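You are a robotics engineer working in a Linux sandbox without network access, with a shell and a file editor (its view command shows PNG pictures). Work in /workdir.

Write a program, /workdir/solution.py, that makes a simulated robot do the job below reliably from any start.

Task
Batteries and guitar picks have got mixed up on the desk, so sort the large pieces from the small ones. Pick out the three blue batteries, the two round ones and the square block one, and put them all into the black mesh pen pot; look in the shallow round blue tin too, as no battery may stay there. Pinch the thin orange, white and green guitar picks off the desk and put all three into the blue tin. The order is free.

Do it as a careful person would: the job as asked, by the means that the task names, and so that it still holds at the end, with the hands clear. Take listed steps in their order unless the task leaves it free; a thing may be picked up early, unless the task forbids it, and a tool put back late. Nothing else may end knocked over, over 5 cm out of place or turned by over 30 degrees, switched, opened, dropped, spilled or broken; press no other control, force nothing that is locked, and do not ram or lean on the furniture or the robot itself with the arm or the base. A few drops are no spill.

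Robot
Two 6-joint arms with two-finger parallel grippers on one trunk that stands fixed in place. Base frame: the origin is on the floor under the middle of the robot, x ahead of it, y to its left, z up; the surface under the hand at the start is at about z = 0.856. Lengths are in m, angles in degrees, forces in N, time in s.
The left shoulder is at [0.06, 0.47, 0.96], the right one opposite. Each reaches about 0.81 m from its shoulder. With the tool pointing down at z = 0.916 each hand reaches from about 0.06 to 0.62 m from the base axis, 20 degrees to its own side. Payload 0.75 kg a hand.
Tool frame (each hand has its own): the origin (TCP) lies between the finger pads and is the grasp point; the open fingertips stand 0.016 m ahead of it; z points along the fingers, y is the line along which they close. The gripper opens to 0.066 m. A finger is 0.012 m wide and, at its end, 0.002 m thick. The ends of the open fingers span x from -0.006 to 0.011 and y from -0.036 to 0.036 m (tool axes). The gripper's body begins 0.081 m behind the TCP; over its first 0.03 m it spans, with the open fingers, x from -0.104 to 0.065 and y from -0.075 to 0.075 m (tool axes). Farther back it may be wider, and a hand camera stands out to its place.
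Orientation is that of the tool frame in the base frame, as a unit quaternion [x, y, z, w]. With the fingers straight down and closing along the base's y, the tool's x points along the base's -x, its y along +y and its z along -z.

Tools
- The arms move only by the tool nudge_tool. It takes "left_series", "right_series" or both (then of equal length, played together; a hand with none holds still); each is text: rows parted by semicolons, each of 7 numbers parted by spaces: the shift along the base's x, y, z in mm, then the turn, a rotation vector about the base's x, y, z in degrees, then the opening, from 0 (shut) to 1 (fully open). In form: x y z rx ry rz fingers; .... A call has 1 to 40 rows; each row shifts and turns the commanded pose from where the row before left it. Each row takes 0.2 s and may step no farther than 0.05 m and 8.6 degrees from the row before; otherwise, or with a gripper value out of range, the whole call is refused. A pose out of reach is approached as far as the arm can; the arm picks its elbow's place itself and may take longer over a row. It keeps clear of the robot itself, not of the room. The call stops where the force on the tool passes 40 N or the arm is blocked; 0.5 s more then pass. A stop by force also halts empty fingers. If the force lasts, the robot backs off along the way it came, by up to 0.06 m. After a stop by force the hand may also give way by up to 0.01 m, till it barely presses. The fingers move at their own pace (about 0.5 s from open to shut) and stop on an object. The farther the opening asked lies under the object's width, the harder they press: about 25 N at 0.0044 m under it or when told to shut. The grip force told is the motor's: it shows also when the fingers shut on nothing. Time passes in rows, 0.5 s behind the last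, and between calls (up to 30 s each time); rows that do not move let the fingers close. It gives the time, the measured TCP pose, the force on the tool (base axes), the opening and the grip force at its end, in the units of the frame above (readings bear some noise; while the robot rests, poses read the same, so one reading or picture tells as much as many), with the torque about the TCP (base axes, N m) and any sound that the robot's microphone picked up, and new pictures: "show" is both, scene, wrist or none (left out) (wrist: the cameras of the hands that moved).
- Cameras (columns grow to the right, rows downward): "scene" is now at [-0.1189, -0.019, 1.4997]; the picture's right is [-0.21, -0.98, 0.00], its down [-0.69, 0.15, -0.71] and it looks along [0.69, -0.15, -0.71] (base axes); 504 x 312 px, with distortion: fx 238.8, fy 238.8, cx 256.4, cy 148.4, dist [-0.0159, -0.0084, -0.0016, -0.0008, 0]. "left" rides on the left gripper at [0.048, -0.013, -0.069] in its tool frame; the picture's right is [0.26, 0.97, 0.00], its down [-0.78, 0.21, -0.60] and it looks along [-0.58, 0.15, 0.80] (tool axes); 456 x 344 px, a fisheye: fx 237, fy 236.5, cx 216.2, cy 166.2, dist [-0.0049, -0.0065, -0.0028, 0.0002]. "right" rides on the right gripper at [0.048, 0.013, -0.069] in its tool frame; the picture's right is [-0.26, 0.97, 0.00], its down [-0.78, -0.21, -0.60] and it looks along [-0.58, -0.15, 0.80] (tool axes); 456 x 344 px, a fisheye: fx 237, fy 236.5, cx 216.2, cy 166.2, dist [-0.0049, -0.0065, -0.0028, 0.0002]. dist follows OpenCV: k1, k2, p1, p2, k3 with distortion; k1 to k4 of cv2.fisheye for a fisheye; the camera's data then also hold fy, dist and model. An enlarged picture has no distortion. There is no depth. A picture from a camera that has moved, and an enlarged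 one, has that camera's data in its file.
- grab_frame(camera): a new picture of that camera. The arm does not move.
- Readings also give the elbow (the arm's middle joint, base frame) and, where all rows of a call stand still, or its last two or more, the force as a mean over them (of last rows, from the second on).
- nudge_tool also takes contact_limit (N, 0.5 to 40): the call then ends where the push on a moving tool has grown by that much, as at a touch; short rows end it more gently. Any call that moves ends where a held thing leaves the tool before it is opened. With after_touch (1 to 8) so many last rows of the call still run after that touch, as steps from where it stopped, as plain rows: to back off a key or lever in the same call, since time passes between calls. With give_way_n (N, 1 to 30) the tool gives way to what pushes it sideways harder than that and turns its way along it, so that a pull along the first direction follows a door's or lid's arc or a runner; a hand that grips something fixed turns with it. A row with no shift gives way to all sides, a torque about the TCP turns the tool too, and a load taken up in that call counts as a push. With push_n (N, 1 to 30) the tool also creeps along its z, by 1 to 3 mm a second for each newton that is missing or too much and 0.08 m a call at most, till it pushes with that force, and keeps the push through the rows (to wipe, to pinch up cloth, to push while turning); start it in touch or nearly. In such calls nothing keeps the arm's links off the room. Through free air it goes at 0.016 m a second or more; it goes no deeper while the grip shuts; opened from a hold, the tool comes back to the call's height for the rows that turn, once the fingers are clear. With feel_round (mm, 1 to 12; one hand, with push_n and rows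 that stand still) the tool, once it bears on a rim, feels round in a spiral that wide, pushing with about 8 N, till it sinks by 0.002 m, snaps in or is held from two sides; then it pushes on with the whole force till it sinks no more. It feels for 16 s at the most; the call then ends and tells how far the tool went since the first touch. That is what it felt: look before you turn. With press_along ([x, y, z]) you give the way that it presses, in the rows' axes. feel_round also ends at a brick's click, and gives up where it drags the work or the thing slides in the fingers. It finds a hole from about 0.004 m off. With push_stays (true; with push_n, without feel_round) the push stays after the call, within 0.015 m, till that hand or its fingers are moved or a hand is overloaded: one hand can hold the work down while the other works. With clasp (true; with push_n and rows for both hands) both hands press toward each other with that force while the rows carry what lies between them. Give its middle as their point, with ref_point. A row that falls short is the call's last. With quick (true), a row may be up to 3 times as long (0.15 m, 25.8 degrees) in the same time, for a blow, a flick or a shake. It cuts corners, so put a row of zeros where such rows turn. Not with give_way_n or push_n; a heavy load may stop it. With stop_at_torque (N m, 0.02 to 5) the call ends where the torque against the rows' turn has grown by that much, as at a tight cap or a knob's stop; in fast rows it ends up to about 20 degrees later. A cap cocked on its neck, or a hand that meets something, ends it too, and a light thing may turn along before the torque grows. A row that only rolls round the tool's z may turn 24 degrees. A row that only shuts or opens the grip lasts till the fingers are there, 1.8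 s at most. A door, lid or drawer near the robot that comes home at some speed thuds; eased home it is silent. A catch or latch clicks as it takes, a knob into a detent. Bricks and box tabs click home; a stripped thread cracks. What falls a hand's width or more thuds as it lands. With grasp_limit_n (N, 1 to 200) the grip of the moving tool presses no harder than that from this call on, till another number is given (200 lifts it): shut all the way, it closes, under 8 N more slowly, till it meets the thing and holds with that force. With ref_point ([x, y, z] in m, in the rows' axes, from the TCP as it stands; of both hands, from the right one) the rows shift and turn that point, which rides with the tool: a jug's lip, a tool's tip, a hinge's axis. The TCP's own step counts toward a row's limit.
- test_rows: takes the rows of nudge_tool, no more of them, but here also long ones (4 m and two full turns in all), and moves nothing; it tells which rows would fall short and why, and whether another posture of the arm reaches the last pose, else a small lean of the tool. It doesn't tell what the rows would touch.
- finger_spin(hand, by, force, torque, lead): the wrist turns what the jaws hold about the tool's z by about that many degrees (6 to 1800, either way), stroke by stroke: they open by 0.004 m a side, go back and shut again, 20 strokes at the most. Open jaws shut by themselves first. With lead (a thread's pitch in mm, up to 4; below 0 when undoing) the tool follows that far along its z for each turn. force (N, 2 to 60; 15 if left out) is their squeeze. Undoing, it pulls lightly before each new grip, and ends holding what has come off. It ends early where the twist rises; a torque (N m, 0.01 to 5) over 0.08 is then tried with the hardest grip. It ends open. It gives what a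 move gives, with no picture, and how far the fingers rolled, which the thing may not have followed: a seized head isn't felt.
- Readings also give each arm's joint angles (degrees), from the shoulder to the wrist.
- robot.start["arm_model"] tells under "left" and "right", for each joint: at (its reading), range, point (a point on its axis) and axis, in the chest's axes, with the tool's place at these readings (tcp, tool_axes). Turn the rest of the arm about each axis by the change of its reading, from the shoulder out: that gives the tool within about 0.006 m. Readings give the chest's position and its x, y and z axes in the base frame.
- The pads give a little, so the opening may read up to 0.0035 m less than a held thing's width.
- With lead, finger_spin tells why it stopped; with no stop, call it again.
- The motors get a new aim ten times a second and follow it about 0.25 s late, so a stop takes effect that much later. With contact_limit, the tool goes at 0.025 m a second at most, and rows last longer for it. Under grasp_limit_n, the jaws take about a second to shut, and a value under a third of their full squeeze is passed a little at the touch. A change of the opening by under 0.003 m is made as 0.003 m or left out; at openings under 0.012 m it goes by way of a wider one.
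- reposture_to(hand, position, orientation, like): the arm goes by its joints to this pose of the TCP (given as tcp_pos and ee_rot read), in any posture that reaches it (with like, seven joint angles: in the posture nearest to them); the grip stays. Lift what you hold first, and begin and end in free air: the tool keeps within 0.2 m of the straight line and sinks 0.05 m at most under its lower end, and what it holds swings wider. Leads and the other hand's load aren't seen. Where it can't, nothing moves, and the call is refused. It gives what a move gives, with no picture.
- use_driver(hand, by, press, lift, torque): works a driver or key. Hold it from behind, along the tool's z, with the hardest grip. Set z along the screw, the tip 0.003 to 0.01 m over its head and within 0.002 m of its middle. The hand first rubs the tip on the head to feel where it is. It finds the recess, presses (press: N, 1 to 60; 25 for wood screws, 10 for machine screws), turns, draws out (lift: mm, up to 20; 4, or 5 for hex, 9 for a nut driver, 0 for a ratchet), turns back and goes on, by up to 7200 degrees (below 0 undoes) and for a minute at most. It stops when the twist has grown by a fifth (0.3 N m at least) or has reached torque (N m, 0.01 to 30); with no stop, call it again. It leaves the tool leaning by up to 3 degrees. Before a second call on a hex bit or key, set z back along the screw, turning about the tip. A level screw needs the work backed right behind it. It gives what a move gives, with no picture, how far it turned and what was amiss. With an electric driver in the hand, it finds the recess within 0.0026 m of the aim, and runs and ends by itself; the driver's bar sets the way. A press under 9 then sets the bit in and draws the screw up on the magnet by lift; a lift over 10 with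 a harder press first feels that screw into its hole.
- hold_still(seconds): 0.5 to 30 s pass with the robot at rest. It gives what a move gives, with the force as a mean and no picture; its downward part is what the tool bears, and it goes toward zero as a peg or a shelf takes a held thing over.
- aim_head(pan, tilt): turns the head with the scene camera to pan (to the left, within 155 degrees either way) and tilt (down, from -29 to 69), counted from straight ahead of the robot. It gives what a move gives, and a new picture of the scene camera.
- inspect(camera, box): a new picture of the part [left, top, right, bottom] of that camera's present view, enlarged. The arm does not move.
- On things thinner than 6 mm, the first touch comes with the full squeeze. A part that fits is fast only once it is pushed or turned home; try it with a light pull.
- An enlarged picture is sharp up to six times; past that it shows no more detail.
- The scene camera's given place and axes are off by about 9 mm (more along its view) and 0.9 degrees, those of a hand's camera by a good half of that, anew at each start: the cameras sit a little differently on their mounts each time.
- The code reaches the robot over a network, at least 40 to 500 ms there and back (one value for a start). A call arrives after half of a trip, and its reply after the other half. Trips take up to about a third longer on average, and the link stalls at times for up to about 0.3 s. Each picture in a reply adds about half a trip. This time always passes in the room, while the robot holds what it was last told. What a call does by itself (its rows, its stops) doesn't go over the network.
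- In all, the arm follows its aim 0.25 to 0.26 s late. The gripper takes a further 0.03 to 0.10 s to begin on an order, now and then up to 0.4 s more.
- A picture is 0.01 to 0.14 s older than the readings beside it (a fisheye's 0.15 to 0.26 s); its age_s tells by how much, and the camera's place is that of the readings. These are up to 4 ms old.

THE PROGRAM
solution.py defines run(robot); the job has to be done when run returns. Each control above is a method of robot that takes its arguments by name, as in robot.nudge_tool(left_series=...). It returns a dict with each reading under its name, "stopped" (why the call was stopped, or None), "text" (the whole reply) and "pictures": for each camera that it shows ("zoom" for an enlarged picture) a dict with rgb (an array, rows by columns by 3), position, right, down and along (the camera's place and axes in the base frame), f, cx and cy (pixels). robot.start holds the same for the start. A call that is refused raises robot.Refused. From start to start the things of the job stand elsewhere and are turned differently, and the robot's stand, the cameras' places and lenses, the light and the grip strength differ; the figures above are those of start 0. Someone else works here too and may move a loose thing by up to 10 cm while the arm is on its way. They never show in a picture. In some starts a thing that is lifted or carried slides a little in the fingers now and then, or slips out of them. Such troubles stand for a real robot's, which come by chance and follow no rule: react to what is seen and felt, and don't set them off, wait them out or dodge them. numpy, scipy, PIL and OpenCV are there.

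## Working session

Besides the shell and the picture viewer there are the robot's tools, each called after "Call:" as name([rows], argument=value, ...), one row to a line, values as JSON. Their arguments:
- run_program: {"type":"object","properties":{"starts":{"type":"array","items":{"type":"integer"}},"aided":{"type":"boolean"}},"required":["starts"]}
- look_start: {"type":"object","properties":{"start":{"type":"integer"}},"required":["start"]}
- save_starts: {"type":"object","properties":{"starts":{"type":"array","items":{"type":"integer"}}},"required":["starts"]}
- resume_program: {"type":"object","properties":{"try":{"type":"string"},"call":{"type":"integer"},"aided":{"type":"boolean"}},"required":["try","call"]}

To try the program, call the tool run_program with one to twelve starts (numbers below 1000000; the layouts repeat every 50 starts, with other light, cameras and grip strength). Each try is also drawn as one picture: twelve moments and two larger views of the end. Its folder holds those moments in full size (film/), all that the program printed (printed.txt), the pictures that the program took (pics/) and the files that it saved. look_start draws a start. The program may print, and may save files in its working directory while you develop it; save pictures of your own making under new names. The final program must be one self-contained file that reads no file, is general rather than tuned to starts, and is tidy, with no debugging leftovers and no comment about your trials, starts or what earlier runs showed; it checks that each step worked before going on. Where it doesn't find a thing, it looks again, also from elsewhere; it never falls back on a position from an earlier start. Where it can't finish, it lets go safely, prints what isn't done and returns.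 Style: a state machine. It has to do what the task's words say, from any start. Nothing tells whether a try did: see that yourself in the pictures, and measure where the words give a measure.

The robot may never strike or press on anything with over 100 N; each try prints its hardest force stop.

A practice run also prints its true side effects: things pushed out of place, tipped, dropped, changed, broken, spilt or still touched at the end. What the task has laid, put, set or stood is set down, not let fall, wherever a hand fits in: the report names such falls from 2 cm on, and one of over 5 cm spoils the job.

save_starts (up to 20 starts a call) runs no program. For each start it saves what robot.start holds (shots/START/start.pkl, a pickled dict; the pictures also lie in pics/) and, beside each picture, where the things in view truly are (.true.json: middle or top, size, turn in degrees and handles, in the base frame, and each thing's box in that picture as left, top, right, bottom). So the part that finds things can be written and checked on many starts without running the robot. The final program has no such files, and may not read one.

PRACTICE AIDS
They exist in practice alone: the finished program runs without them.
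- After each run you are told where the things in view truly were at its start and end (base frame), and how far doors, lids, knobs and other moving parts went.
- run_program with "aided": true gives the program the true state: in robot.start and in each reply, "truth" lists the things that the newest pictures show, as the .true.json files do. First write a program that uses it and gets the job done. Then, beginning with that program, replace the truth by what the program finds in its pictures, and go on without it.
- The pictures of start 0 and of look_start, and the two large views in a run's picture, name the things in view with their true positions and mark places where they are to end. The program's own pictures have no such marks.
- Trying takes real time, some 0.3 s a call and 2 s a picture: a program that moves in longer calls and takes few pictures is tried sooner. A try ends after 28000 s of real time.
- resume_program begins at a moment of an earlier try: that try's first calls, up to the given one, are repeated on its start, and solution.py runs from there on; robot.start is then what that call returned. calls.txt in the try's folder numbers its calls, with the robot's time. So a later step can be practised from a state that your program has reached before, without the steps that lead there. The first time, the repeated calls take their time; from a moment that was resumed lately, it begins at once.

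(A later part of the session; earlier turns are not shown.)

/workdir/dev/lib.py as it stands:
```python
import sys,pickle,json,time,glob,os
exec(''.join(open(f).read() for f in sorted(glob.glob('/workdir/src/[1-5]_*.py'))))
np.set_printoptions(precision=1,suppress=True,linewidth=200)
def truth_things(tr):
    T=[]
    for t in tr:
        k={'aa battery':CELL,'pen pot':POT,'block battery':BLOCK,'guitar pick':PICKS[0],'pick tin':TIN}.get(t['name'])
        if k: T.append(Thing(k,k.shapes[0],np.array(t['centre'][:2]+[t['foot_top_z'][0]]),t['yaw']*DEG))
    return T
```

View /workdir/runs/031_start30/film.png

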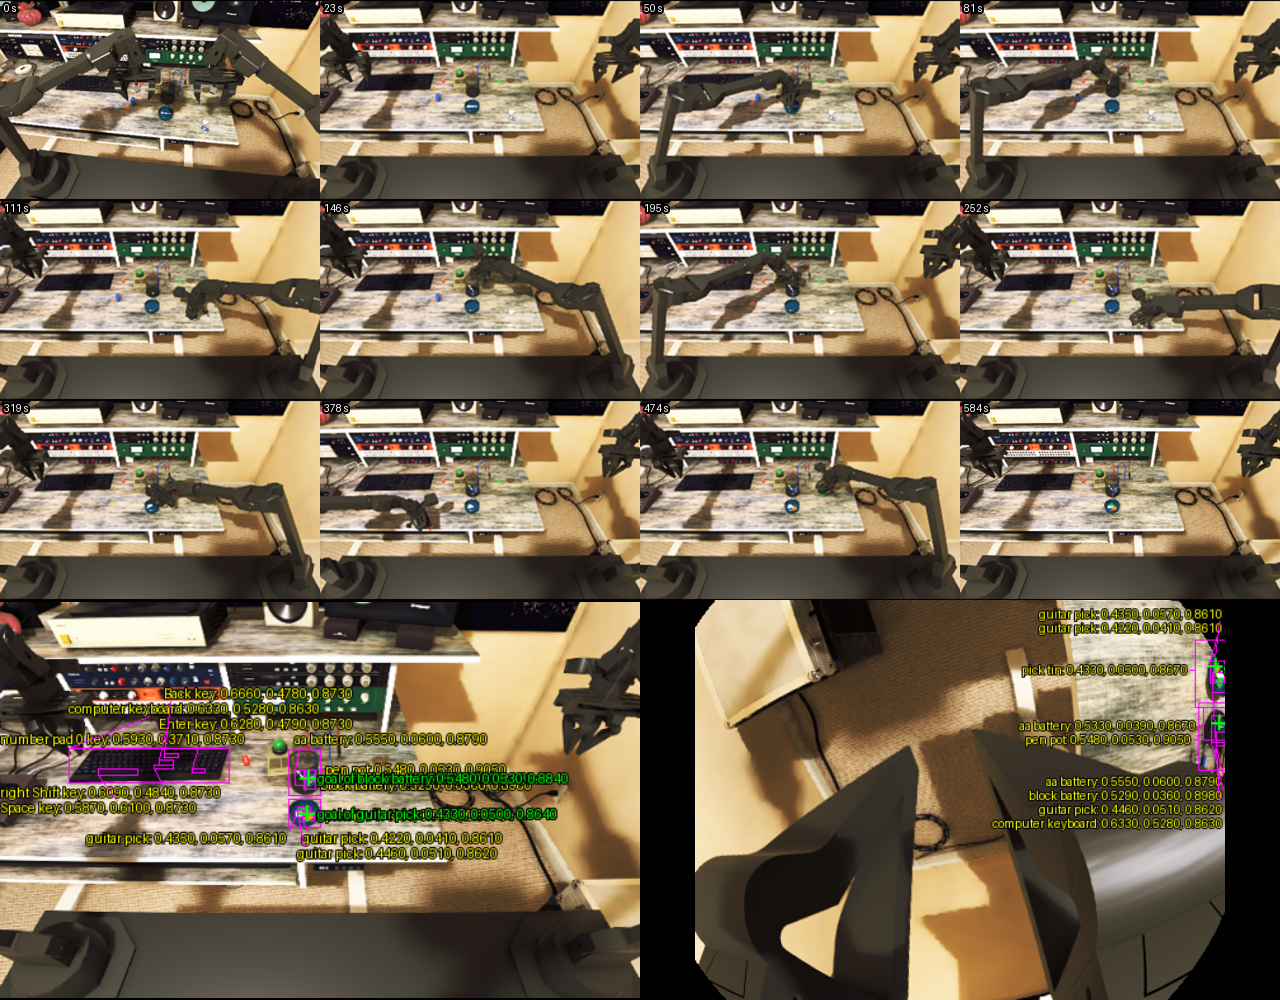

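Call:
run_program(starts=[35,36,37,38,39], aided=false)

```text
start 35: the program ran to its end; ended at 515 s after 188 calls; force stops 0; side effects: none; picture: runs/032_start35/film.png
truly, at the start (base frame, m): aa battery middle [0.43, 0.0, 0.867], turned -90.0 degrees; pen pot middle [0.545, 0.0, 0.905], turned -90.0 degrees; aa battery middle [0.469, -0.081, 0.863], turned -88.0 degrees; block battery middle [0.482, 0.22, 0.88], turned 174.0 degrees; guitar pick middle [0.337, 0.222, 0.857], turned 153.0 degrees; pick tin middle [0.43, 0.0, 0.867], turned -90.0 degrees; guitar pick middle [0.464, -0.146, 0.857], turned -134.0 degrees; guitar pick middle [0.6, -0.181, 0.857], turned -144.0 degrees; left click button middle [0.621, 0.097, 0.876], slid to -0.0 (shut 0.0, open 0.001); right click button middle [0.626, 0.061, 0.876], slid to -0.0 (shut 0.0, open 0.001)
truly, at the end (base frame, m): aa battery middle [0.533, -0.007, 0.867], turned -60.0 degrees; pen pot middle [0.545, 0.0, 0.905], turned -90.0 degrees; aa battery middle [0.552, 0.015, 0.867], turned 150.0 degrees; block battery middle [0.541, 0.013, 0.883], turned 103.0 degrees; guitar pick middle [0.433, -0.001, 0.861], turned -162.0 degrees; pick tin middle [0.434, 0.002, 0.867], turned -90.0 degrees; guitar pick middle [0.425, 0.009, 0.862], turned -17.0 degrees; guitar pick middle [0.443, 0.005, 0.862], turned -23.0 degrees; Sys key middle [0.589, 0.466, 0.873], slid to -0.0 (shut 0.0, open 0.003); right Alt key middle [0.589, 0.489, 0.873], slid to -0.0 (shut 0.0, open 0.003); right Ctrl key middle [0.591, 0.419, 0.873], slid to -0.0 (shut 0.0, open 0.003); Space key middle [0.587, 0.56, 0.873], slid to -0.0 (shut 0.0, open 0.003); right Shift key middle [0.609, 0.434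, 0.873], slid to -0.0 (shut 0.0, open 0.003); Enter key middle [0.628, 0.429, 0.873], slid to -0.0 (shut 0.0, open 0.003); number pad 0 key middle [0.593, 0.321, 0.873], slid to -0.0 (shut 0.0, open 0.003); Alt key middle [0.585, 0.63, 0.873], slid to -0.0 (shut 0.0, open 0.003)
truly, parts that move: left click button slides from 0 (shut) to 1 (open) mm: -0 at the start, -0 to -0 on the way, -0 at the end; right click button slides from 0 (shut) to 1 (open) mm: -0 at the start, -0 to -0 on the way, -0 at the end; Sys key slides from 0 (shut) to 3 (open) mm: -0 at the start, -0 to -0 on the way, -0 at the end; right Alt key slides from 0 (shut) to 3 (open) mm: -0 at the start, -0 to -0 on the way, -0 at the end; Menu key slides from 0 (shut) to 3 (open) mm: -0 at the start, -0 to -0 on the way, -0 at the end; right Ctrl key slides from 0 (shut) to 3 (open) mm: -0 at the start, -0 to -0 on the way, -0 at the end; Space key slides from 0 (shut) to 3 (open) mm: -0 at the start, -0 to -0 on the way, -0 at the end; right Shift key slides from 0 (shut) to 3 (open) mm: -0 at the start, -0 to -0 on the way, -0 at the end
The batteries are in the pen pot and the picks are in the tin.

start 36: the program ran to its end; ended at 716 s after 284 calls; force stops 0; side effects: none; picture: runs/032_start36/film.png
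truly, at the start (base frame, m): aa battery middle [0.43, 0.0, 0.867], turned -90.0 degrees; pen pot middle [0.545, 0.0, 0.905], turned -90.0 degrees; aa battery middle [0.53, -0.175, 0.863], turned 66.0 degrees; block battery middle [0.507, 0.191, 0.88], turned -113.0 degrees; guitar pick middle [0.35, 0.182, 0.857], turned 139.0 degrees; pick tin middle [0.43, 0.0, 0.867], turned -90.0 degrees; guitar pick middle [0.39, -0.153, 0.857], turned 58.0 degrees; guitar pick middle [0.445, -0.171, 0.857], turned 70.0 degrees; left click button middle [0.621, 0.097, 0.876], slid to -0.0 (shut 0.0, open 0.001); patch cable plug middle [0.613, -0.07, 0.862], turned 180.0 degrees; right click button middle [0.626, 0.061, 0.876], slid to -0.0 (shut 0.0, open 0.001)
truly, at the end (base frame, m): aa battery middle [0.53, -0.01, 0.867], turned -57.0 degrees; pen pot middle [0.545, 0.0, 0.905], turned -90.0 degrees; aa battery middle [0.531, 0.013, 0.877], turned 51.0 degrees; block battery middle [0.556, 0.009, 0.88], turned -140.0 degrees; guitar pick middle [0.429, -0.001, 0.861], turned -163.0 degrees; pick tin middle [0.43, 0.0, 0.867], turned -90.0 degrees; guitar pick middle [0.44, 0.001, 0.862], turned -6.0 degrees; guitar pick middle [0.426, -0.011, 0.863], turned -154.0 degrees; right Ctrl key middle [0.591, 0.419, 0.873], slid to -0.0 (shut 0.0, open 0.003); Space key middle [0.587, 0.56, 0.873], slid to -0.0 (shut 0.0, open 0.003); right Shift key middle [0.609, 0.434, 0.873], slid to -0.0 (shut 0.0, open 0.003); Enter key middle [0.628, 0.429, 0.873], slid to -0.0 (shut 0.0, open 0.003); number pad 0 key middle [0.593, 0.321, 0.873], slid to -0.0 (shut 0.0, open 0.003); Alt key middle [0.585, 0.63, 0.873], slid to -0.0 (shut 0.0, open 0.003); computer keyboard middle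 [0.633, 0.478, 0.863], turned -89.0 degrees; backslash key middle [0.647, 0.423, 0.873], slid to -0.0 (shut 0.0, open 0.003)
truly, parts that move: left click button slides from 0 (shut) to 1 (open) mm: -0 at the start, -0 to -0 on the way, -0 at the end; right click button slides from 0 (shut) to 1 (open) mm: -0 at the start, -0 to -0 on the way, -0 at the end; right Ctrl key slides from 0 (shut) to 3 (open) mm: -0 at the start, -0 to -0 on the way, -0 at the end; Space key slides from 0 (shut) to 3 (open) mm: -0 at the start, -0 to -0 on the way, -0 at the end; right Shift key slides from 0 (shut) to 3 (open) mm: -0 at the start, -0 to -0 on the way, -0 at the end; Right key slides from 0 (shut) to 3 (open) mm: -0 at the start, -0 to -0 on the way, -0 at the end; V key slides from 0 (shut) to 3 (open) mm: -0 at the start, -0 to -0 on the way, -0 at the end; Enter key slides from 0 (shut) to 3 (open) mm: -0 at the start, -0 to -0 on the way, -0 at the end
Trouble: the left hand has lost its load.
The batteries are in the pen pot and the picks are in the tin.

start 37: the program ran to its end; ended at 525 s after 185 calls; force stops 0; side effects: none; picture: runs/032_start37/film.png
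truly, at the start (base frame, m): aa battery middle [0.43, 0.0, 0.867], turned -90.0 degrees; pen pot middle [0.545, 0.0, 0.905], turned -90.0 degrees; aa battery middle [0.525, -0.236, 0.863], turned -110.0 degrees; block battery middle [0.406, 0.106, 0.88], turned -109.0 degrees; guitar pick middle [0.375, 0.212, 0.857], turned 136.0 degrees; pick tin middle [0.43, 0.0, 0.867], turned -90.0 degrees; guitar pick middle [0.493, -0.128, 0.857], turned -125.0 degrees; guitar pick middle [0.382, -0.166, 0.857], turned 153.0 degrees; left click button middle [0.621, 0.097, 0.876], slid to -0.0 (shut 0.0, open 0.001); right click button middle [0.626, 0.061, 0.876], slid to -0.0 (shut 0.0, open 0.001)
truly, at the end (base frame, m): aa battery middle [0.534, -0.012, 0.867], turned -39.0 degrees; pen pot middle [0.547, 0.0, 0.905], turned -90.0 degrees; aa battery middle [0.551, 0.006, 0.874], turned -135.0 degrees; block battery middle [0.564, 0.012, 0.906], turned -33.0 degrees; guitar pick middle [0.435, -0.002, 0.861], turned -161.0 degrees; pick tin middle [0.432, 0.003, 0.867], turned -91.0 degrees; guitar pick middle [0.443, 0.005, 0.862], turned -18.0 degrees; guitar pick middle [0.424, 0.006, 0.862], turned -26.0 degrees; Space key middle [0.587, 0.56, 0.873], slid to -0.0 (shut 0.0, open 0.003); right Shift key middle [0.609, 0.434, 0.873], slid to -0.0 (shut 0.0, open 0.003); Enter key middle [0.628, 0.429, 0.873], slid to -0.0 (shut 0.0, open 0.003); number pad 0 key middle [0.593, 0.321, 0.873], slid to -0.0 (shut 0.0, open 0.003); computer keyboard middle [0.633, 0.478, 0.863], turned -89.0 degrees; Back key middle [0.666, 0.428, 0.873], slid to -0.0 (shut 0.0, open 0.003); Shift key middle [0.603, 0.669, 0.873], slid to -0.0 (shut 0.0, open 0.003)
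truly, parts that move: left click button slides from 0 (shut) to 1 (open) mm: -0 at the start, -0 to -0 on the way, -0 at the end; right click button slides from 0 (shut) to 1 (open) mm: -0 at the start, -0 to -0 on the way, -0 at the end; Space key slides from 0 (shut) to 3 (open) mm: -0 at the start, -0 to -0 on the way, -0 at the end; Down key slides from 0 (shut) to 3 (open) mm: -0 at the start, -0 to -0 on the way, -0 at the end; right Shift key slides from 0 (shut) to 3 (open) mm: -0 at the start, -0 to -0 on the way, -0 at the end; Right key slides from 0 (shut) to 3 (open) mm: -0 at the start, -0 to -0 on the way, -0 at the end; Enter key slides from 0 (shut) to 3 (open) mm: -0 at the start, -0 to -0 on the way, -0 at the end; number pad 0 key slides from 0 (shut) to 3 (open) mm: -0 at the start, -0 to -0 on the way, -0 at the end
The batteries are in the pen pot and the picks are in the tin.

start 38: the program ran to its end; ended at 504 s after 187 calls; force stops 0; side effects: none; picture: runs/032_start38/film.png
truly, at the start (base frame, m): aa battery middle [0.43, 0.05, 0.867], turned -90.0 degrees; pen pot middle [0.545, 0.05, 0.905], turned -90.0 degrees; aa battery middle [0.453, -0.259, 0.863], turned -134.0 degrees; block battery middle [0.437, 0.126, 0.88], turned 77.0 degrees; guitar pick middle [0.343, 0.162, 0.857], turned 124.0 degrees; pick tin middle [0.43, 0.05, 0.867], turned -90.0 degrees; guitar pick middle [0.444, -0.076, 0.857], turned -80.0 degrees; guitar pick middle [0.613, -0.08, 0.857], turned -145.0 degrees; left click button middle [0.621, 0.147, 0.876], slid to -0.0 (shut 0.0, open 0.001); right click button middle [0.626, 0.111, 0.876], slid to -0.0 (shut 0.0, open 0.001); patch cable plug middle [0.613, 0.025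, 0.862], turned -180.0 degrees
truly, at the end (base frame, m): aa battery middle [0.53, 0.049, 0.867], turned -83.0 degrees; pen pot middle [0.549, 0.051, 0.905], turned -90.0 degrees; aa battery middle [0.546, 0.042, 0.867], turned -83.0 degrees; block battery middle [0.559, 0.048, 0.877], turned 96.0 degrees; guitar pick middle [0.433, 0.046, 0.861], turned -166.0 degrees; pick tin middle [0.43, 0.05, 0.867], turned -90.0 degrees; guitar pick middle [0.432, 0.054, 0.862], turned -6.0 degrees; guitar pick middle [0.423, 0.061, 0.863], turned -11.0 degrees; Menu key middle [0.59, 0.493, 0.873], slid to -0.0 (shut 0.0, open 0.003); Sys key middle [0.589, 0.516, 0.873], slid to -0.0 (shut 0.0, open 0.003); right Ctrl key middle [0.591, 0.469, 0.873], slid to -0.0 (shut 0.0, open 0.003); right Alt key middle [0.589, 0.54, 0.873], slid to -0.0 (shut 0.0, open 0.003); Left key middle [0.591, 0.442, 0.873], slid to -0.0 (shut 0.0, open 0.003); Down key middle [0.592, 0.424, 0.873], slid to -0.0 (shut 0.0, open 0.003); right Shift key middle [0.609, 0.484, 0.873], slid to -0.0 (shut 0.0, open 0.003); slash key middle [0.608, 0.519, 0.873], slid to -0.0 (shut 0.0, open 0.003)
truly, parts that move: left click button slides from 0 (shut) to 1 (open) mm: -0 at the start, -0 to -0 on the way, -0 at the end; right click button slides from 0 (shut) to 1 (open) mm: -0 at the start, -0 to -0 on the way, -0 at the end; right Ctrl key slides from 0 (shut) to 3 (open) mm: -0 at the start, -0 to -0 on the way, -0 at the end; Menu key slides from 0 (shut) to 3 (open) mm: -0 at the start, -0 to -0 on the way, -0 at the end; Sys key slides from 0 (shut) to 3 (open) mm: -0 at the start, -0 to -0 on the way, -0 at the end; Left key slides from 0 (shut) to 3 (open) mm: -0 at the start, -0 to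 -0 on the way, -0 at the end; Down key slides from 0 (shut) to 3 (open) mm: -0 at the start, -0 to -0 on the way, -0 at the end; right Shift key slides from 0 (shut) to 3 (open) mm: -0 at the start, -0 to -0 on the way, -0 at the end
The batteries are in the pen pot and the picks are in the tin.

start 39: the program ran to its end; ended at 491 s after 181 calls; force stops 0; side effects: none; picture: runs/032_start39/film.png
truly, at the start (base frame, m): aa battery middle [0.43, 0.0, 0.867], turned -90.0 degrees; pen pot middle [0.545, 0.0, 0.905], turned -90.0 degrees; aa battery middle [0.459, -0.102, 0.863], turned -121.0 degrees; block battery middle [0.415, 0.155, 0.88], turned 25.0 degrees; guitar pick middle [0.333, 0.139, 0.857], turned -170.0 degrees; pick tin middle [0.43, 0.0, 0.867], turned -90.0 degrees; guitar pick middle [0.361, -0.19, 0.857], turned 14.0 degrees; guitar pick middle [0.405, -0.145, 0.857], turned -12.0 degrees; left click button middle [0.621, 0.097, 0.876], slid to -0.0 (shut 0.0, open 0.001); right click button middle [0.626, 0.061, 0.876], slid to -0.0 (shut 0.0, open 0.001)
truly, at the end (base frame, m): aa battery middle [0.531, -0.013, 0.867], turned -48.0 degrees; pen pot middle [0.545, 0.0, 0.905], turned -90.0 degrees; aa battery middle [0.54, -0.001, 0.867], turned 132.0 degrees; block battery middle [0.56, 0.01, 0.894], turned -33.0 degrees; guitar pick middle [0.431, -0.002, 0.861], turned -163.0 degrees; pick tin middle [0.43, 0.0, 0.867], turned -90.0 degrees; guitar pick middle [0.43, 0.002, 0.862], turned -15.0 degrees; guitar pick middle [0.437, 0.005, 0.863], turned -20.0 degrees; right Alt key middle [0.589, 0.49, 0.873], slid to -0.0 (shut 0.0, open 0.003); Space key middle [0.587, 0.56, 0.873], slid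 to -0.0 (shut 0.0, open 0.003); right Shift key middle [0.609, 0.434, 0.873], slid to -0.0 (shut 0.0, open 0.003); Enter key middle [0.628, 0.429, 0.873], slid to -0.0 (shut 0.0, open 0.003); computer keyboard middle [0.633, 0.478, 0.863], turned -88.0 degrees; number pad 0 key middle [0.593, 0.321, 0.873], slid to -0.0 (shut 0.0, open 0.003); Ctrl key middle [0.584, 0.678, 0.873], slid to -0.0 (shut 0.0, open 0.003); number pad 1 key middle [0.612, 0.331, 0.873], slid to -0.0 (shut 0.0, open 0.003)
truly, parts that move: left click button slides from 0 (shut) to 1 (open) mm: -0 at the start, -0 to -0 on the way, -0 at the end; right click button slides from 0 (shut) to 1 (open) mm: -0 at the start, -0 to -0 on the way, -0 at the end; right Alt key slides from 0 (shut) to 3 (open) mm: -0 at the start, -0 to -0 on the way, -0 at the end; Space key slides from 0 (shut) to 3 (open) mm: -0 at the start, -0 to -0 on the way, -0 at the end; right Shift key slides from 0 (shut) to 3 (open) mm: -0 at the start, -0 to -0 on the way, -0 at the end; Enter key slides from 0 (shut) to 3 (open) mm: -0 at the start, -0 to -0 on the way, -0 at the end; number pad 0 key slides from 0 (shut) to 3 (open) mm: -0 at the start, -0 to -0 on the way, -0 at the end; talk button slides from 0 (shut) to 2 (open) mm: -0 at the start, -0 to -0 on the way, -0 at the end
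The batteries are in the pen pot and the picks are in the tin.
```

```bash
cd /workdir && ls runs/032_start36 runs/032_start36/pics | head -20; cat runs/032_start36/printed.txt; cut -c1-130 runs/032_start36/calls.txt | grep -n -i -E "stop|left the|thud|sound" | head; for s in 031_start30 031_start31 031_start32 031_start33 031_start34 032_start35 032_start36 032_start37 032_start38 032_start39; do echo $s $(grep -c inspect runs/$s/calls.txt); done; sed -n 25,125p runs/032_start36/calls.txt | cut -c1-110
```

```text
runs/032_start36:
calls.txt
film
film.png
pics
printed.txt
solution.py

runs/032_start36/pics:
000_left.json
000_left.png
000_right.json
000_right.png
000_scene.json
000_scene.png
001_scene.json
001_scene.png
005_zoom.json
005_zoom.png
006_zoom.json
Trouble: the left hand has lost its load.
The batteries are in the pen pot and the picks are in the tin.
031_start30 20
031_start31 20
031_start32 26
031_start33 21
031_start34 27
032_start35 20
032_start36 69
032_start37 22
032_start38 20
032_start39 26
25 30.1 s inspect
26 38.2 s nudge_tool
27 40.2 s nudge_tool
28 42.0 s nudge_tool
29 44.3 s nudge_tool
30 46.1 s nudge_tool
31 47.7 s nudge_tool
32 49.3 s nudge_tool
33 51.5 s nudge_tool
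34 60.0 s nudge_tool
35 62.0 s nudge_tool
36 63.7 s nudge_tool
37 71.7 s nudge_tool
38 73.1 s nudge_tool
39 74.8 s nudge_tool
40 76.8 s nudge_tool
41 81.4 s nudge_tool
42 87.0 s nudge_tool
43 91.0 s nudge_tool
44 93.0 s nudge_tool
45 94.8 s nudge_tool
46 96.9 s nudge_tool
47 98.7 s nudge_tool
48 100.1 s nudge_tool
49 101.3 s nudge_tool
50 102.9 s nudge_tool
51 105.1 s nudge_tool
52 112.8 s nudge_tool
53 115.0 s nudge_tool
54 116.6 s nudge_tool
55 124.7 s nudge_tool
56 126.1 s nudge_tool
57 127.3 s nudge_tool
58 128.6 s nudge_tool
59 130.2 s nudge_tool
60 132.2 s nudge_tool
61 137.5 s nudge_tool
62 142.9 s nudge_tool
63 146.8 s nudge_tool
64 148.6 s nudge_tool
65 150.5 s nudge_tool
66 152.5 s nudge_tool
67 154.4 s nudge_tool
68 155.8 s nudge_tool
69 157.4 s nudge_tool
70 159.9 s nudge_tool
71 161.3 s nudge_tool
72 165.5 s nudge_tool
73 165.7 s inspect
74 165.8 s inspect
75 166.0 s inspect
76 166.2 s inspect
77 166.3 s inspect
78 166.4 s inspect
79 174.1 s nudge_tool
80 179.0 s nudge_tool
81 179.1 s inspect
82 179.2 s inspect
83 179.4 s inspect
84 179.6 s inspect
85 179.8 s inspect
86 179.9 s inspect
87 186.3 s nudge_tool
88 188.3 s nudge_tool
89 190.1 s nudge_tool
90 192.2 s nudge_tool
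91 194.0 s nudge_tool
92 195.6 s nudge_tool
93 197.2 s nudge_tool
94 199.5 s nudge_tool
95 204.9 s nudge_tool
96 206.9 s nudge_tool
97 208.5 s nudge_tool
98 216.7 s nudge_tool
99 218.2 s nudge_tool
100 219.8 s nudge_tool
101 221.6 s nudge_tool
102 226.8 s nudge_tool
103 233.9 s nudge_tool
104 236.5 s nudge_tool
105 238.6 s nudge_tool
106 240.0 s nudge_tool
107 248.2 s nudge_tool
108 250.2 s nudge_tool
109 255.8 s nudge_tool
110 258.0 s nudge_tool
111 259.6 s nudge_tool
112 265.2 s nudge_tool
113 267.2 s nudge_tool
114 271.0 s nudge_tool
115 273.3 s nudge_tool
116 274.9 s nudge_tool
117 278.1 s nudge_tool
118 280.1 s nudge_tool
119 289.1 s nudge_tool
120 292.5 s nudge_tool
121 295.2 s nudge_tool
122 297.2 s nudge_tool
123 298.7 s nudge_tool
124 300.4 s nudge_tool
125 303.0 s nudge_tool
```

View /workdir/runs/032_start36/film.png

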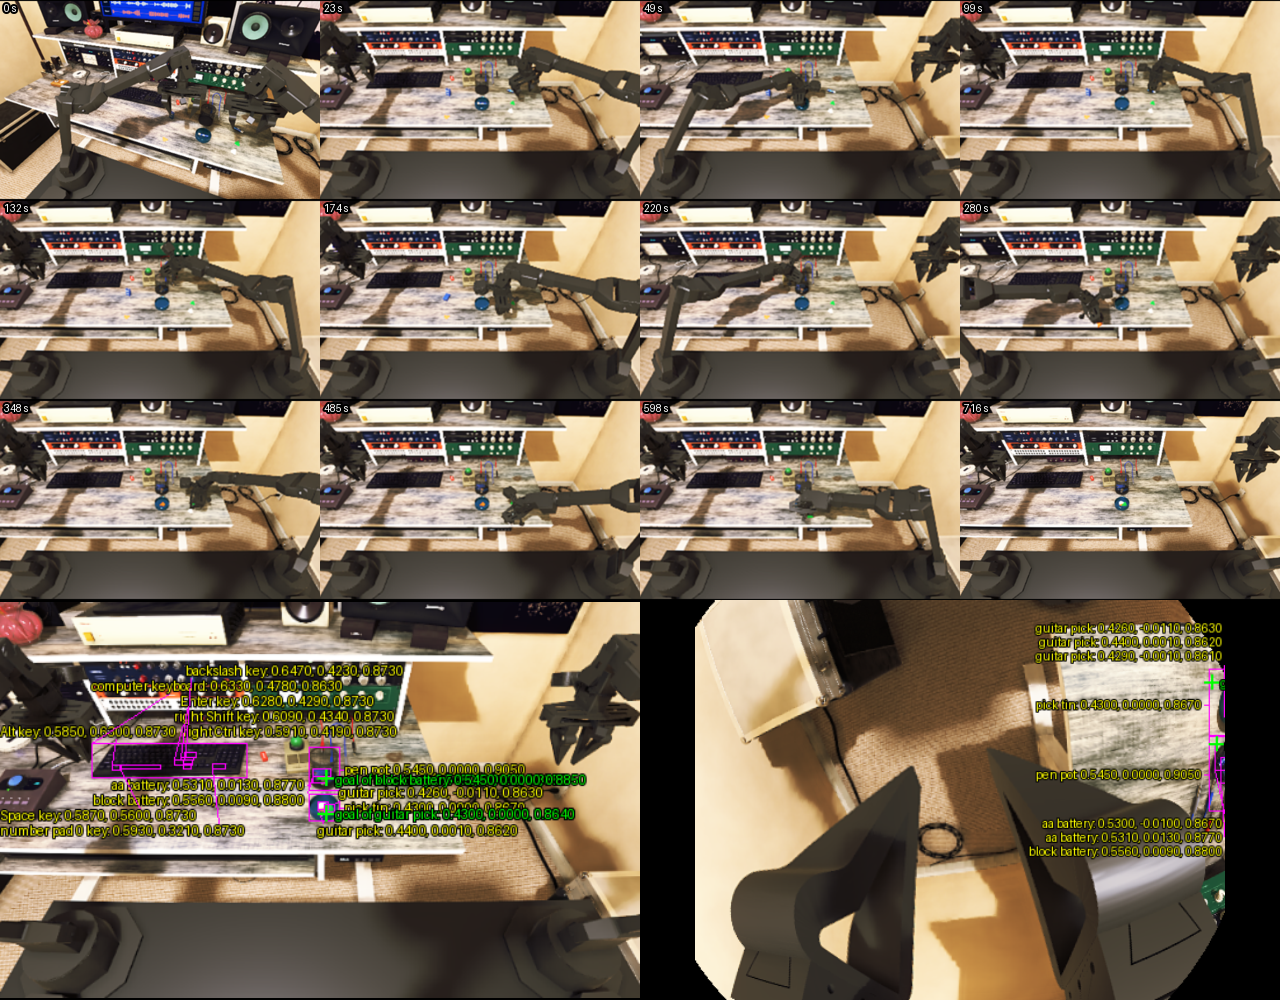

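```bash
cd /workdir && cat dev/replay.py | head -60; cat dev/tr.sh; cat dev/build.sh; grep -n inspect runs/032_start36/calls.txt | awk '{print $1,$2}' | tr '\n' ';'; ls runs/032_start36/pics/*.png | xargs -n1 basename | tr '\n' ' '
```

```text
# replays a logged run through the present code's perception: gives the desk map and hand views by call number
exec(open('/workdir/dev/lib.py').read())
sys.path.insert(0,'/workdir/dev'); from logs import load
class Rob:
    pass
def views(run, upto=None):
    """yields (call, kind, obj): re-does map, calibration and fixes from the logged replies"""
    start,L=load(run); rob=Rob(); rob.start=start
    desk=DeskMap.__new__(DeskMap); desk.tilt=np.eye(3); desk.edge=None
    arms={s:Arm(rob,s,desk) for s in('left','right')}; tiles=[]; sight=[]; cal=None
    for i,(n,k,r) in enumerate(L,1):
        if upto and i>upto: break
        if isinstance(r,str): continue
        if n=='inspect' and k['camera']=='scene':
            tiles.append(View.of(r['pictures']['zoom']))
            if len(tiles)==6:
                desk.tiles=tiles; tiles=[]; desk.merge(); desk.learn(); yield i,'map',desk,desk.view
        elif n=='inspect':
            a=arms[k['camera']]; rob.inspect=lambda **kw:r; cal=a.calibrate()
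        elif n=='grab_frame':
            a=arms[k['camera']]; v=a.locate(r['pictures'][a.side])
            if cal and a.pairs is not None:
                sight.append((v,*a.pairs))
                if len(sight)==2: desk.level(sight)
            cal=None
        elif n=='nudge_tool':
            a=arms['left' if 'left_series' in k else 'right']; a.reply=r
            if a.side in r['pictures']: yield i,a.side,a,a.locate(r['pictures'][a.side])
def draw(view,things=(),box=None,scale=3,mask=True):
    im=np.clip(view.rgb,0,255).astype(np.uint8)[...,::-1].copy()
    if mask: im[~view.clear]=(im[~view.clear]*0.6+np.array([60,0,60])).astype(np.uint8)
    im=cv2.resize(im,None,fx=scale,fy=scale,interpolation=cv2.INTER_CUBIC)
    for t in things:
        cv2.polylines(im,[cv2.convexHull(np.round((view.project(t.placed(t.shape.faces[-1]))+0.5)*scale-0.5).astype(np.int32))],True,(0,0,255),1)
    if box is not None:
        (u,v),h=box; im=cv2.getRectSubPix(im,(int(2*h*scale),)*2,(float(u*scale),float(v*scale)))
    return im
def mont(ims,cols,f='/workdir/dev/t.png'):
    ims=list(ims)
    while len(ims)%cols: ims.append(ims[0]*0)
    cv2.imwrite(f,np.vstack([np.hstack(ims[i:i+cols]) for i in range(0,len(ims),cols)]))
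def T(kind,s,x,y,yaw): return Thing(kind,kind.shapes[s],np.array([x/1000,y/1000,DESK]),yaw*DEG)
def cached(run):
    for d in pickle.load(open('/tmp/cache/'+run,'rb')):
        v=View(d['rgb'],d['eye'],d['axes'],d['focal'],d['centre'],d['bend']); v.clear=d['clear']; v.band=d.get('band',v.band); d['view']=v; d['edge']=Pose(*d['edge']); yield d
#!/bin/bash
# trace lines of a run between two call numbers
awk -v a=$2 -v b=$3 '{n=substr($1,2)+0} n>=a && n<=b' /workdir/runs/$1/trace.txt | grep -v "${4:-fix [0-9]\|swing}" | cut -c1-${5:-190}
#!/bin/bash
cd /workdir
if [ "$1" = final ]; then cat src/[1-5]_*.py > solution.py; else cat src/[1-5]_*.py dev/wrap.py > solution.py; fi
python -c "import ast;ast.parse(open('solution.py').read())" && wc -l solution.py
4:4 9.6;5:5 9.7;6:6 9.9;7:7 10.0;8:8 10.2;9:9 10.3;11:11 15.1;15:15 22.9;17:17 25.4;20:20 29.4;21:21 29.5;22:22 29.7;23:23 29.8;24:24 30.0;25:25 30.1;73:73 165.7;74:74 165.8;75:75 166.0;76:76 166.2;77:77 166.3;78:78 166.4;81:81 179.1;82:82 179.2;83:83 179.4;84:84 179.6;85:85 179.8;86:86 179.9;141:141 352.6;142:142 352.7;143:143 352.9;144:144 353.0;145:145 353.2;146:146 353.4;162:162 410.9;163:163 411.1;164:164 411.2;165:165 411.4;166:166 411.6;167:167 411.7;173:173 429.9;174:174 430.1;175:175 430.2;176:176 430.4;177:177 430.5;178:178 430.7;184:184 449.1;185:185 449.3;186:186 449.4;187:187 449.6;188:188 449.7;189:189 449.9;229:229 575.4;230:230 575.5;231:231 575.7;232:232 575.9;233:233 576.0;234:234 576.2;271:271 701.0;272:272 701.2;273:273 701.3;274:274 701.5;275:275 701.6;276:276 701.8;279:279 715.5;280:280 715.6;281:281 715.8;282:282 716.0;283:283 716.1;284:284 716.3;000_left.png 000_right.png 000_scene.png 001_scene.png 005_zoom.png 006_zoom.png 007_zoom.png 008_zoom.png 009_zoom.png 010_zoom.png 011_left.png 013_zoom.png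 014_left.png 016_right.png 018_zoom.png 019_right.png 020_zoom.png 021_right.png 024_zoom.png 025_zoom.png 026_zoom.png 027_zoom.png 028_zoom.png 029_zoom.png 030_left.png 033_left.png 034_left.png 036_left.png 041_left.png 044_left.png 051_left.png 054_right.png 057_right.png 058_right.png 059_right.png 066_right.png 069_right.png 078_right.png 081_left.png 083_left.png 085_left.png 086_left.png 093_zoom.png 094_zoom.png 095_zoom.png 096_zoom.png 097_zoom.png 098_zoom.png 099_right.png 102_zoom.png 103_zoom.png 104_zoom.png 105_zoom.png 106_zoom.png 107_zoom.png 108_left.png 111_left.png 112_left.png 113_left.png 118_left.png 120_left.png 127_left.png 128_left.png 130_left.png 131_left.png 135_left.png 136_left.png 137_left.png 141_left.png 142_left.png 143_left.png 146_left.png 149_left.png 150_left.png 152_left.png 155_left.png 158_left.png 160_left.png 166_left.png 168_right.png 169_right.png 170_right.png 174_zoom.png 175_zoom.png 176_zoom.png 177_zoom.png 178_zoom.png 179_zoom.png 180_right.png 181_right.png 182_right.png 186_right.png 187_right.png 188_right.png 192_right.png 193_right.png 194_right.png 198_zoom.png 199_zoom.png 200_zoom.png 201_zoom.png 202_zoom.png 203_zoom.png 204_right.png 205_right.png 206_right.png 209_zoom.png 210_zoom.png 211_zoom.png 212_zoom.png 213_zoom.png 214_zoom.png 215_right.png 217_right.png 218_right.png 221_zoom.png 222_zoom.png 223_zoom.png 224_zoom.png 225_zoom.png 226_zoom.png 227_right.png 228_right.png 229_right.png 233_right.png 234_right.png 235_right.png 238_right.png 239_right.png 240_right.png 244_right.png 246_right.png 247_right.png 248_right.png 252_right.png 254_right.png 256_right.png 262_right.png 263_right.png 264_right.png 265_right.png 269_right.png 271_zoom.png 272_zoom.png 273_zoom.png 274_zoom.png 275_zoom.png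 276_zoom.png 277_right.png 278_right.png 279_right.png 283_right.png 284_right.png 285_right.png 288_right.png 290_left.png 292_left.png 293_left.png 296_left.png 298_left.png 299_left.png 300_left.png 304_left.png 307_left.png 309_left.png 314_left.png 316_zoom.png 317_zoom.png 318_zoom.png 319_zoom.png 321_zoom.png 322_zoom.png 323_right.png 325_zoom.png 326_zoom.png 327_zoom.png 328_zoom.png 329_zoom.png 330_zoom.png 
```

```bash
cd /workdir && cp solution.py dev/final_10of10.py && cp -r src dev/src_10of10 && dev/build.sh
```

```text
1769 solution.py
```

Call:
run_program(starts=[36], aided=true)

```text
start 36: the program ran to its end; ended at 704 s after 266 calls; force stops 0; side effects: none; picture: runs/033_start36/film.png
truly, at the start (base frame, m): aa battery middle [0.43, 0.0, 0.867], turned -90.0 degrees; pen pot middle [0.545, 0.0, 0.905], turned -90.0 degrees; aa battery middle [0.53, -0.175, 0.863], turned 66.0 degrees; block battery middle [0.507, 0.191, 0.88], turned -113.0 degrees; guitar pick middle [0.35, 0.182, 0.857], turned 139.0 degrees; pick tin middle [0.43, 0.0, 0.867], turned -90.0 degrees; guitar pick middle [0.39, -0.153, 0.857], turned 58.0 degrees; guitar pick middle [0.445, -0.171, 0.857], turned 70.0 degrees; left click button middle [0.621, 0.097, 0.876], slid to -0.0 (shut 0.0, open 0.001); patch cable plug middle [0.613, -0.07, 0.862], turned 180.0 degrees; right click button middle [0.626, 0.061, 0.876], slid to -0.0 (shut 0.0, open 0.001)
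truly, at the end (base frame, m): aa battery middle [0.529, -0.009, 0.867], turned -58.0 degrees; pen pot middle [0.545, 0.0, 0.905], turned -90.0 degrees; aa battery middle [0.534, 0.017, 0.875], turned -148.0 degrees; block battery middle [0.55, -0.005, 0.879], turned -136.0 degrees; guitar pick middle [0.443, 0.008, 0.861], turned -138.0 degrees; pick tin middle [0.431, 0.0, 0.867], turned -90.0 degrees; guitar pick middle [0.416, -0.017, 0.861], turned -87.0 degrees; guitar pick middle [0.443, 0.003, 0.862], turned -19.0 degrees; Menu key middle [0.59, 0.442, 0.873], slid to -0.0 (shut 0.0, open 0.003); right Ctrl key middle [0.591, 0.419, 0.873], slid to -0.0 (shut 0.0, open 0.003); Left key middle [0.591, 0.392, 0.873], slid to -0.0 (shut 0.0, open 0.003); Space key middle [0.587, 0.56, 0.873], slid to -0.0 (shut 0.0, open 0.003); Down key middle [0.592, 0.373, 0.873], slid to -0.0 (shut 0.0, open 0.003); slash key middle [0.608, 0.469, 0.873], slid to -0.0 (shut 0.0, open 0.003); right Shift key middle [0.609, 0.434, 0.873], slid to -0.0 (shut 0.0, open 0.003); Right key middle [0.592, 0.355, 0.873], slid to -0.0 (shut 0.0, open 0.003)
truly, parts that move: left click button slides from 0 (shut) to 1 (open) mm: -0 at the start, -0 to -0 on the way, -0 at the end; right click button slides from 0 (shut) to 1 (open) mm: -0 at the start, -0 to -0 on the way, -0 at the end; Menu key slides from 0 (shut) to 3 (open) mm: -0 at the start, -0 to -0 on the way, -0 at the end; Space key slides from 0 (shut) to 3 (open) mm: -0 at the start, -0 to -0 on the way, -0 at the end; right Shift key slides from 0 (shut) to 3 (open) mm: -0 at the start, -0 to -0 on the way, -0 at the end; Right key slides from 0 (shut) to 3 (open) mm: -0 at the start, -0 to -0 on the way, -0 at the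 end; V key slides from 0 (shut) to 3 (open) mm: -0 at the start, -0 to -0 on the way, -0 at the end; Enter key slides from 0 (shut) to 3 (open) mm: -0 at the start, -0 to -0 on the way, -0 at the end
[67] Trouble: the left hand has lost its load.
[199] Trouble: the right hand has lost its load.
[266] The batteries are in the pen pot and the picks are in the tin.
pr SU + + ch ap gr! RECOVER SU + as s s P as SU as s s SU as SU as SU as s ch pi ca! RECOVER SU as SU as as s s P ch SEARCH ch SU ch fi t=703 cpu=76
```

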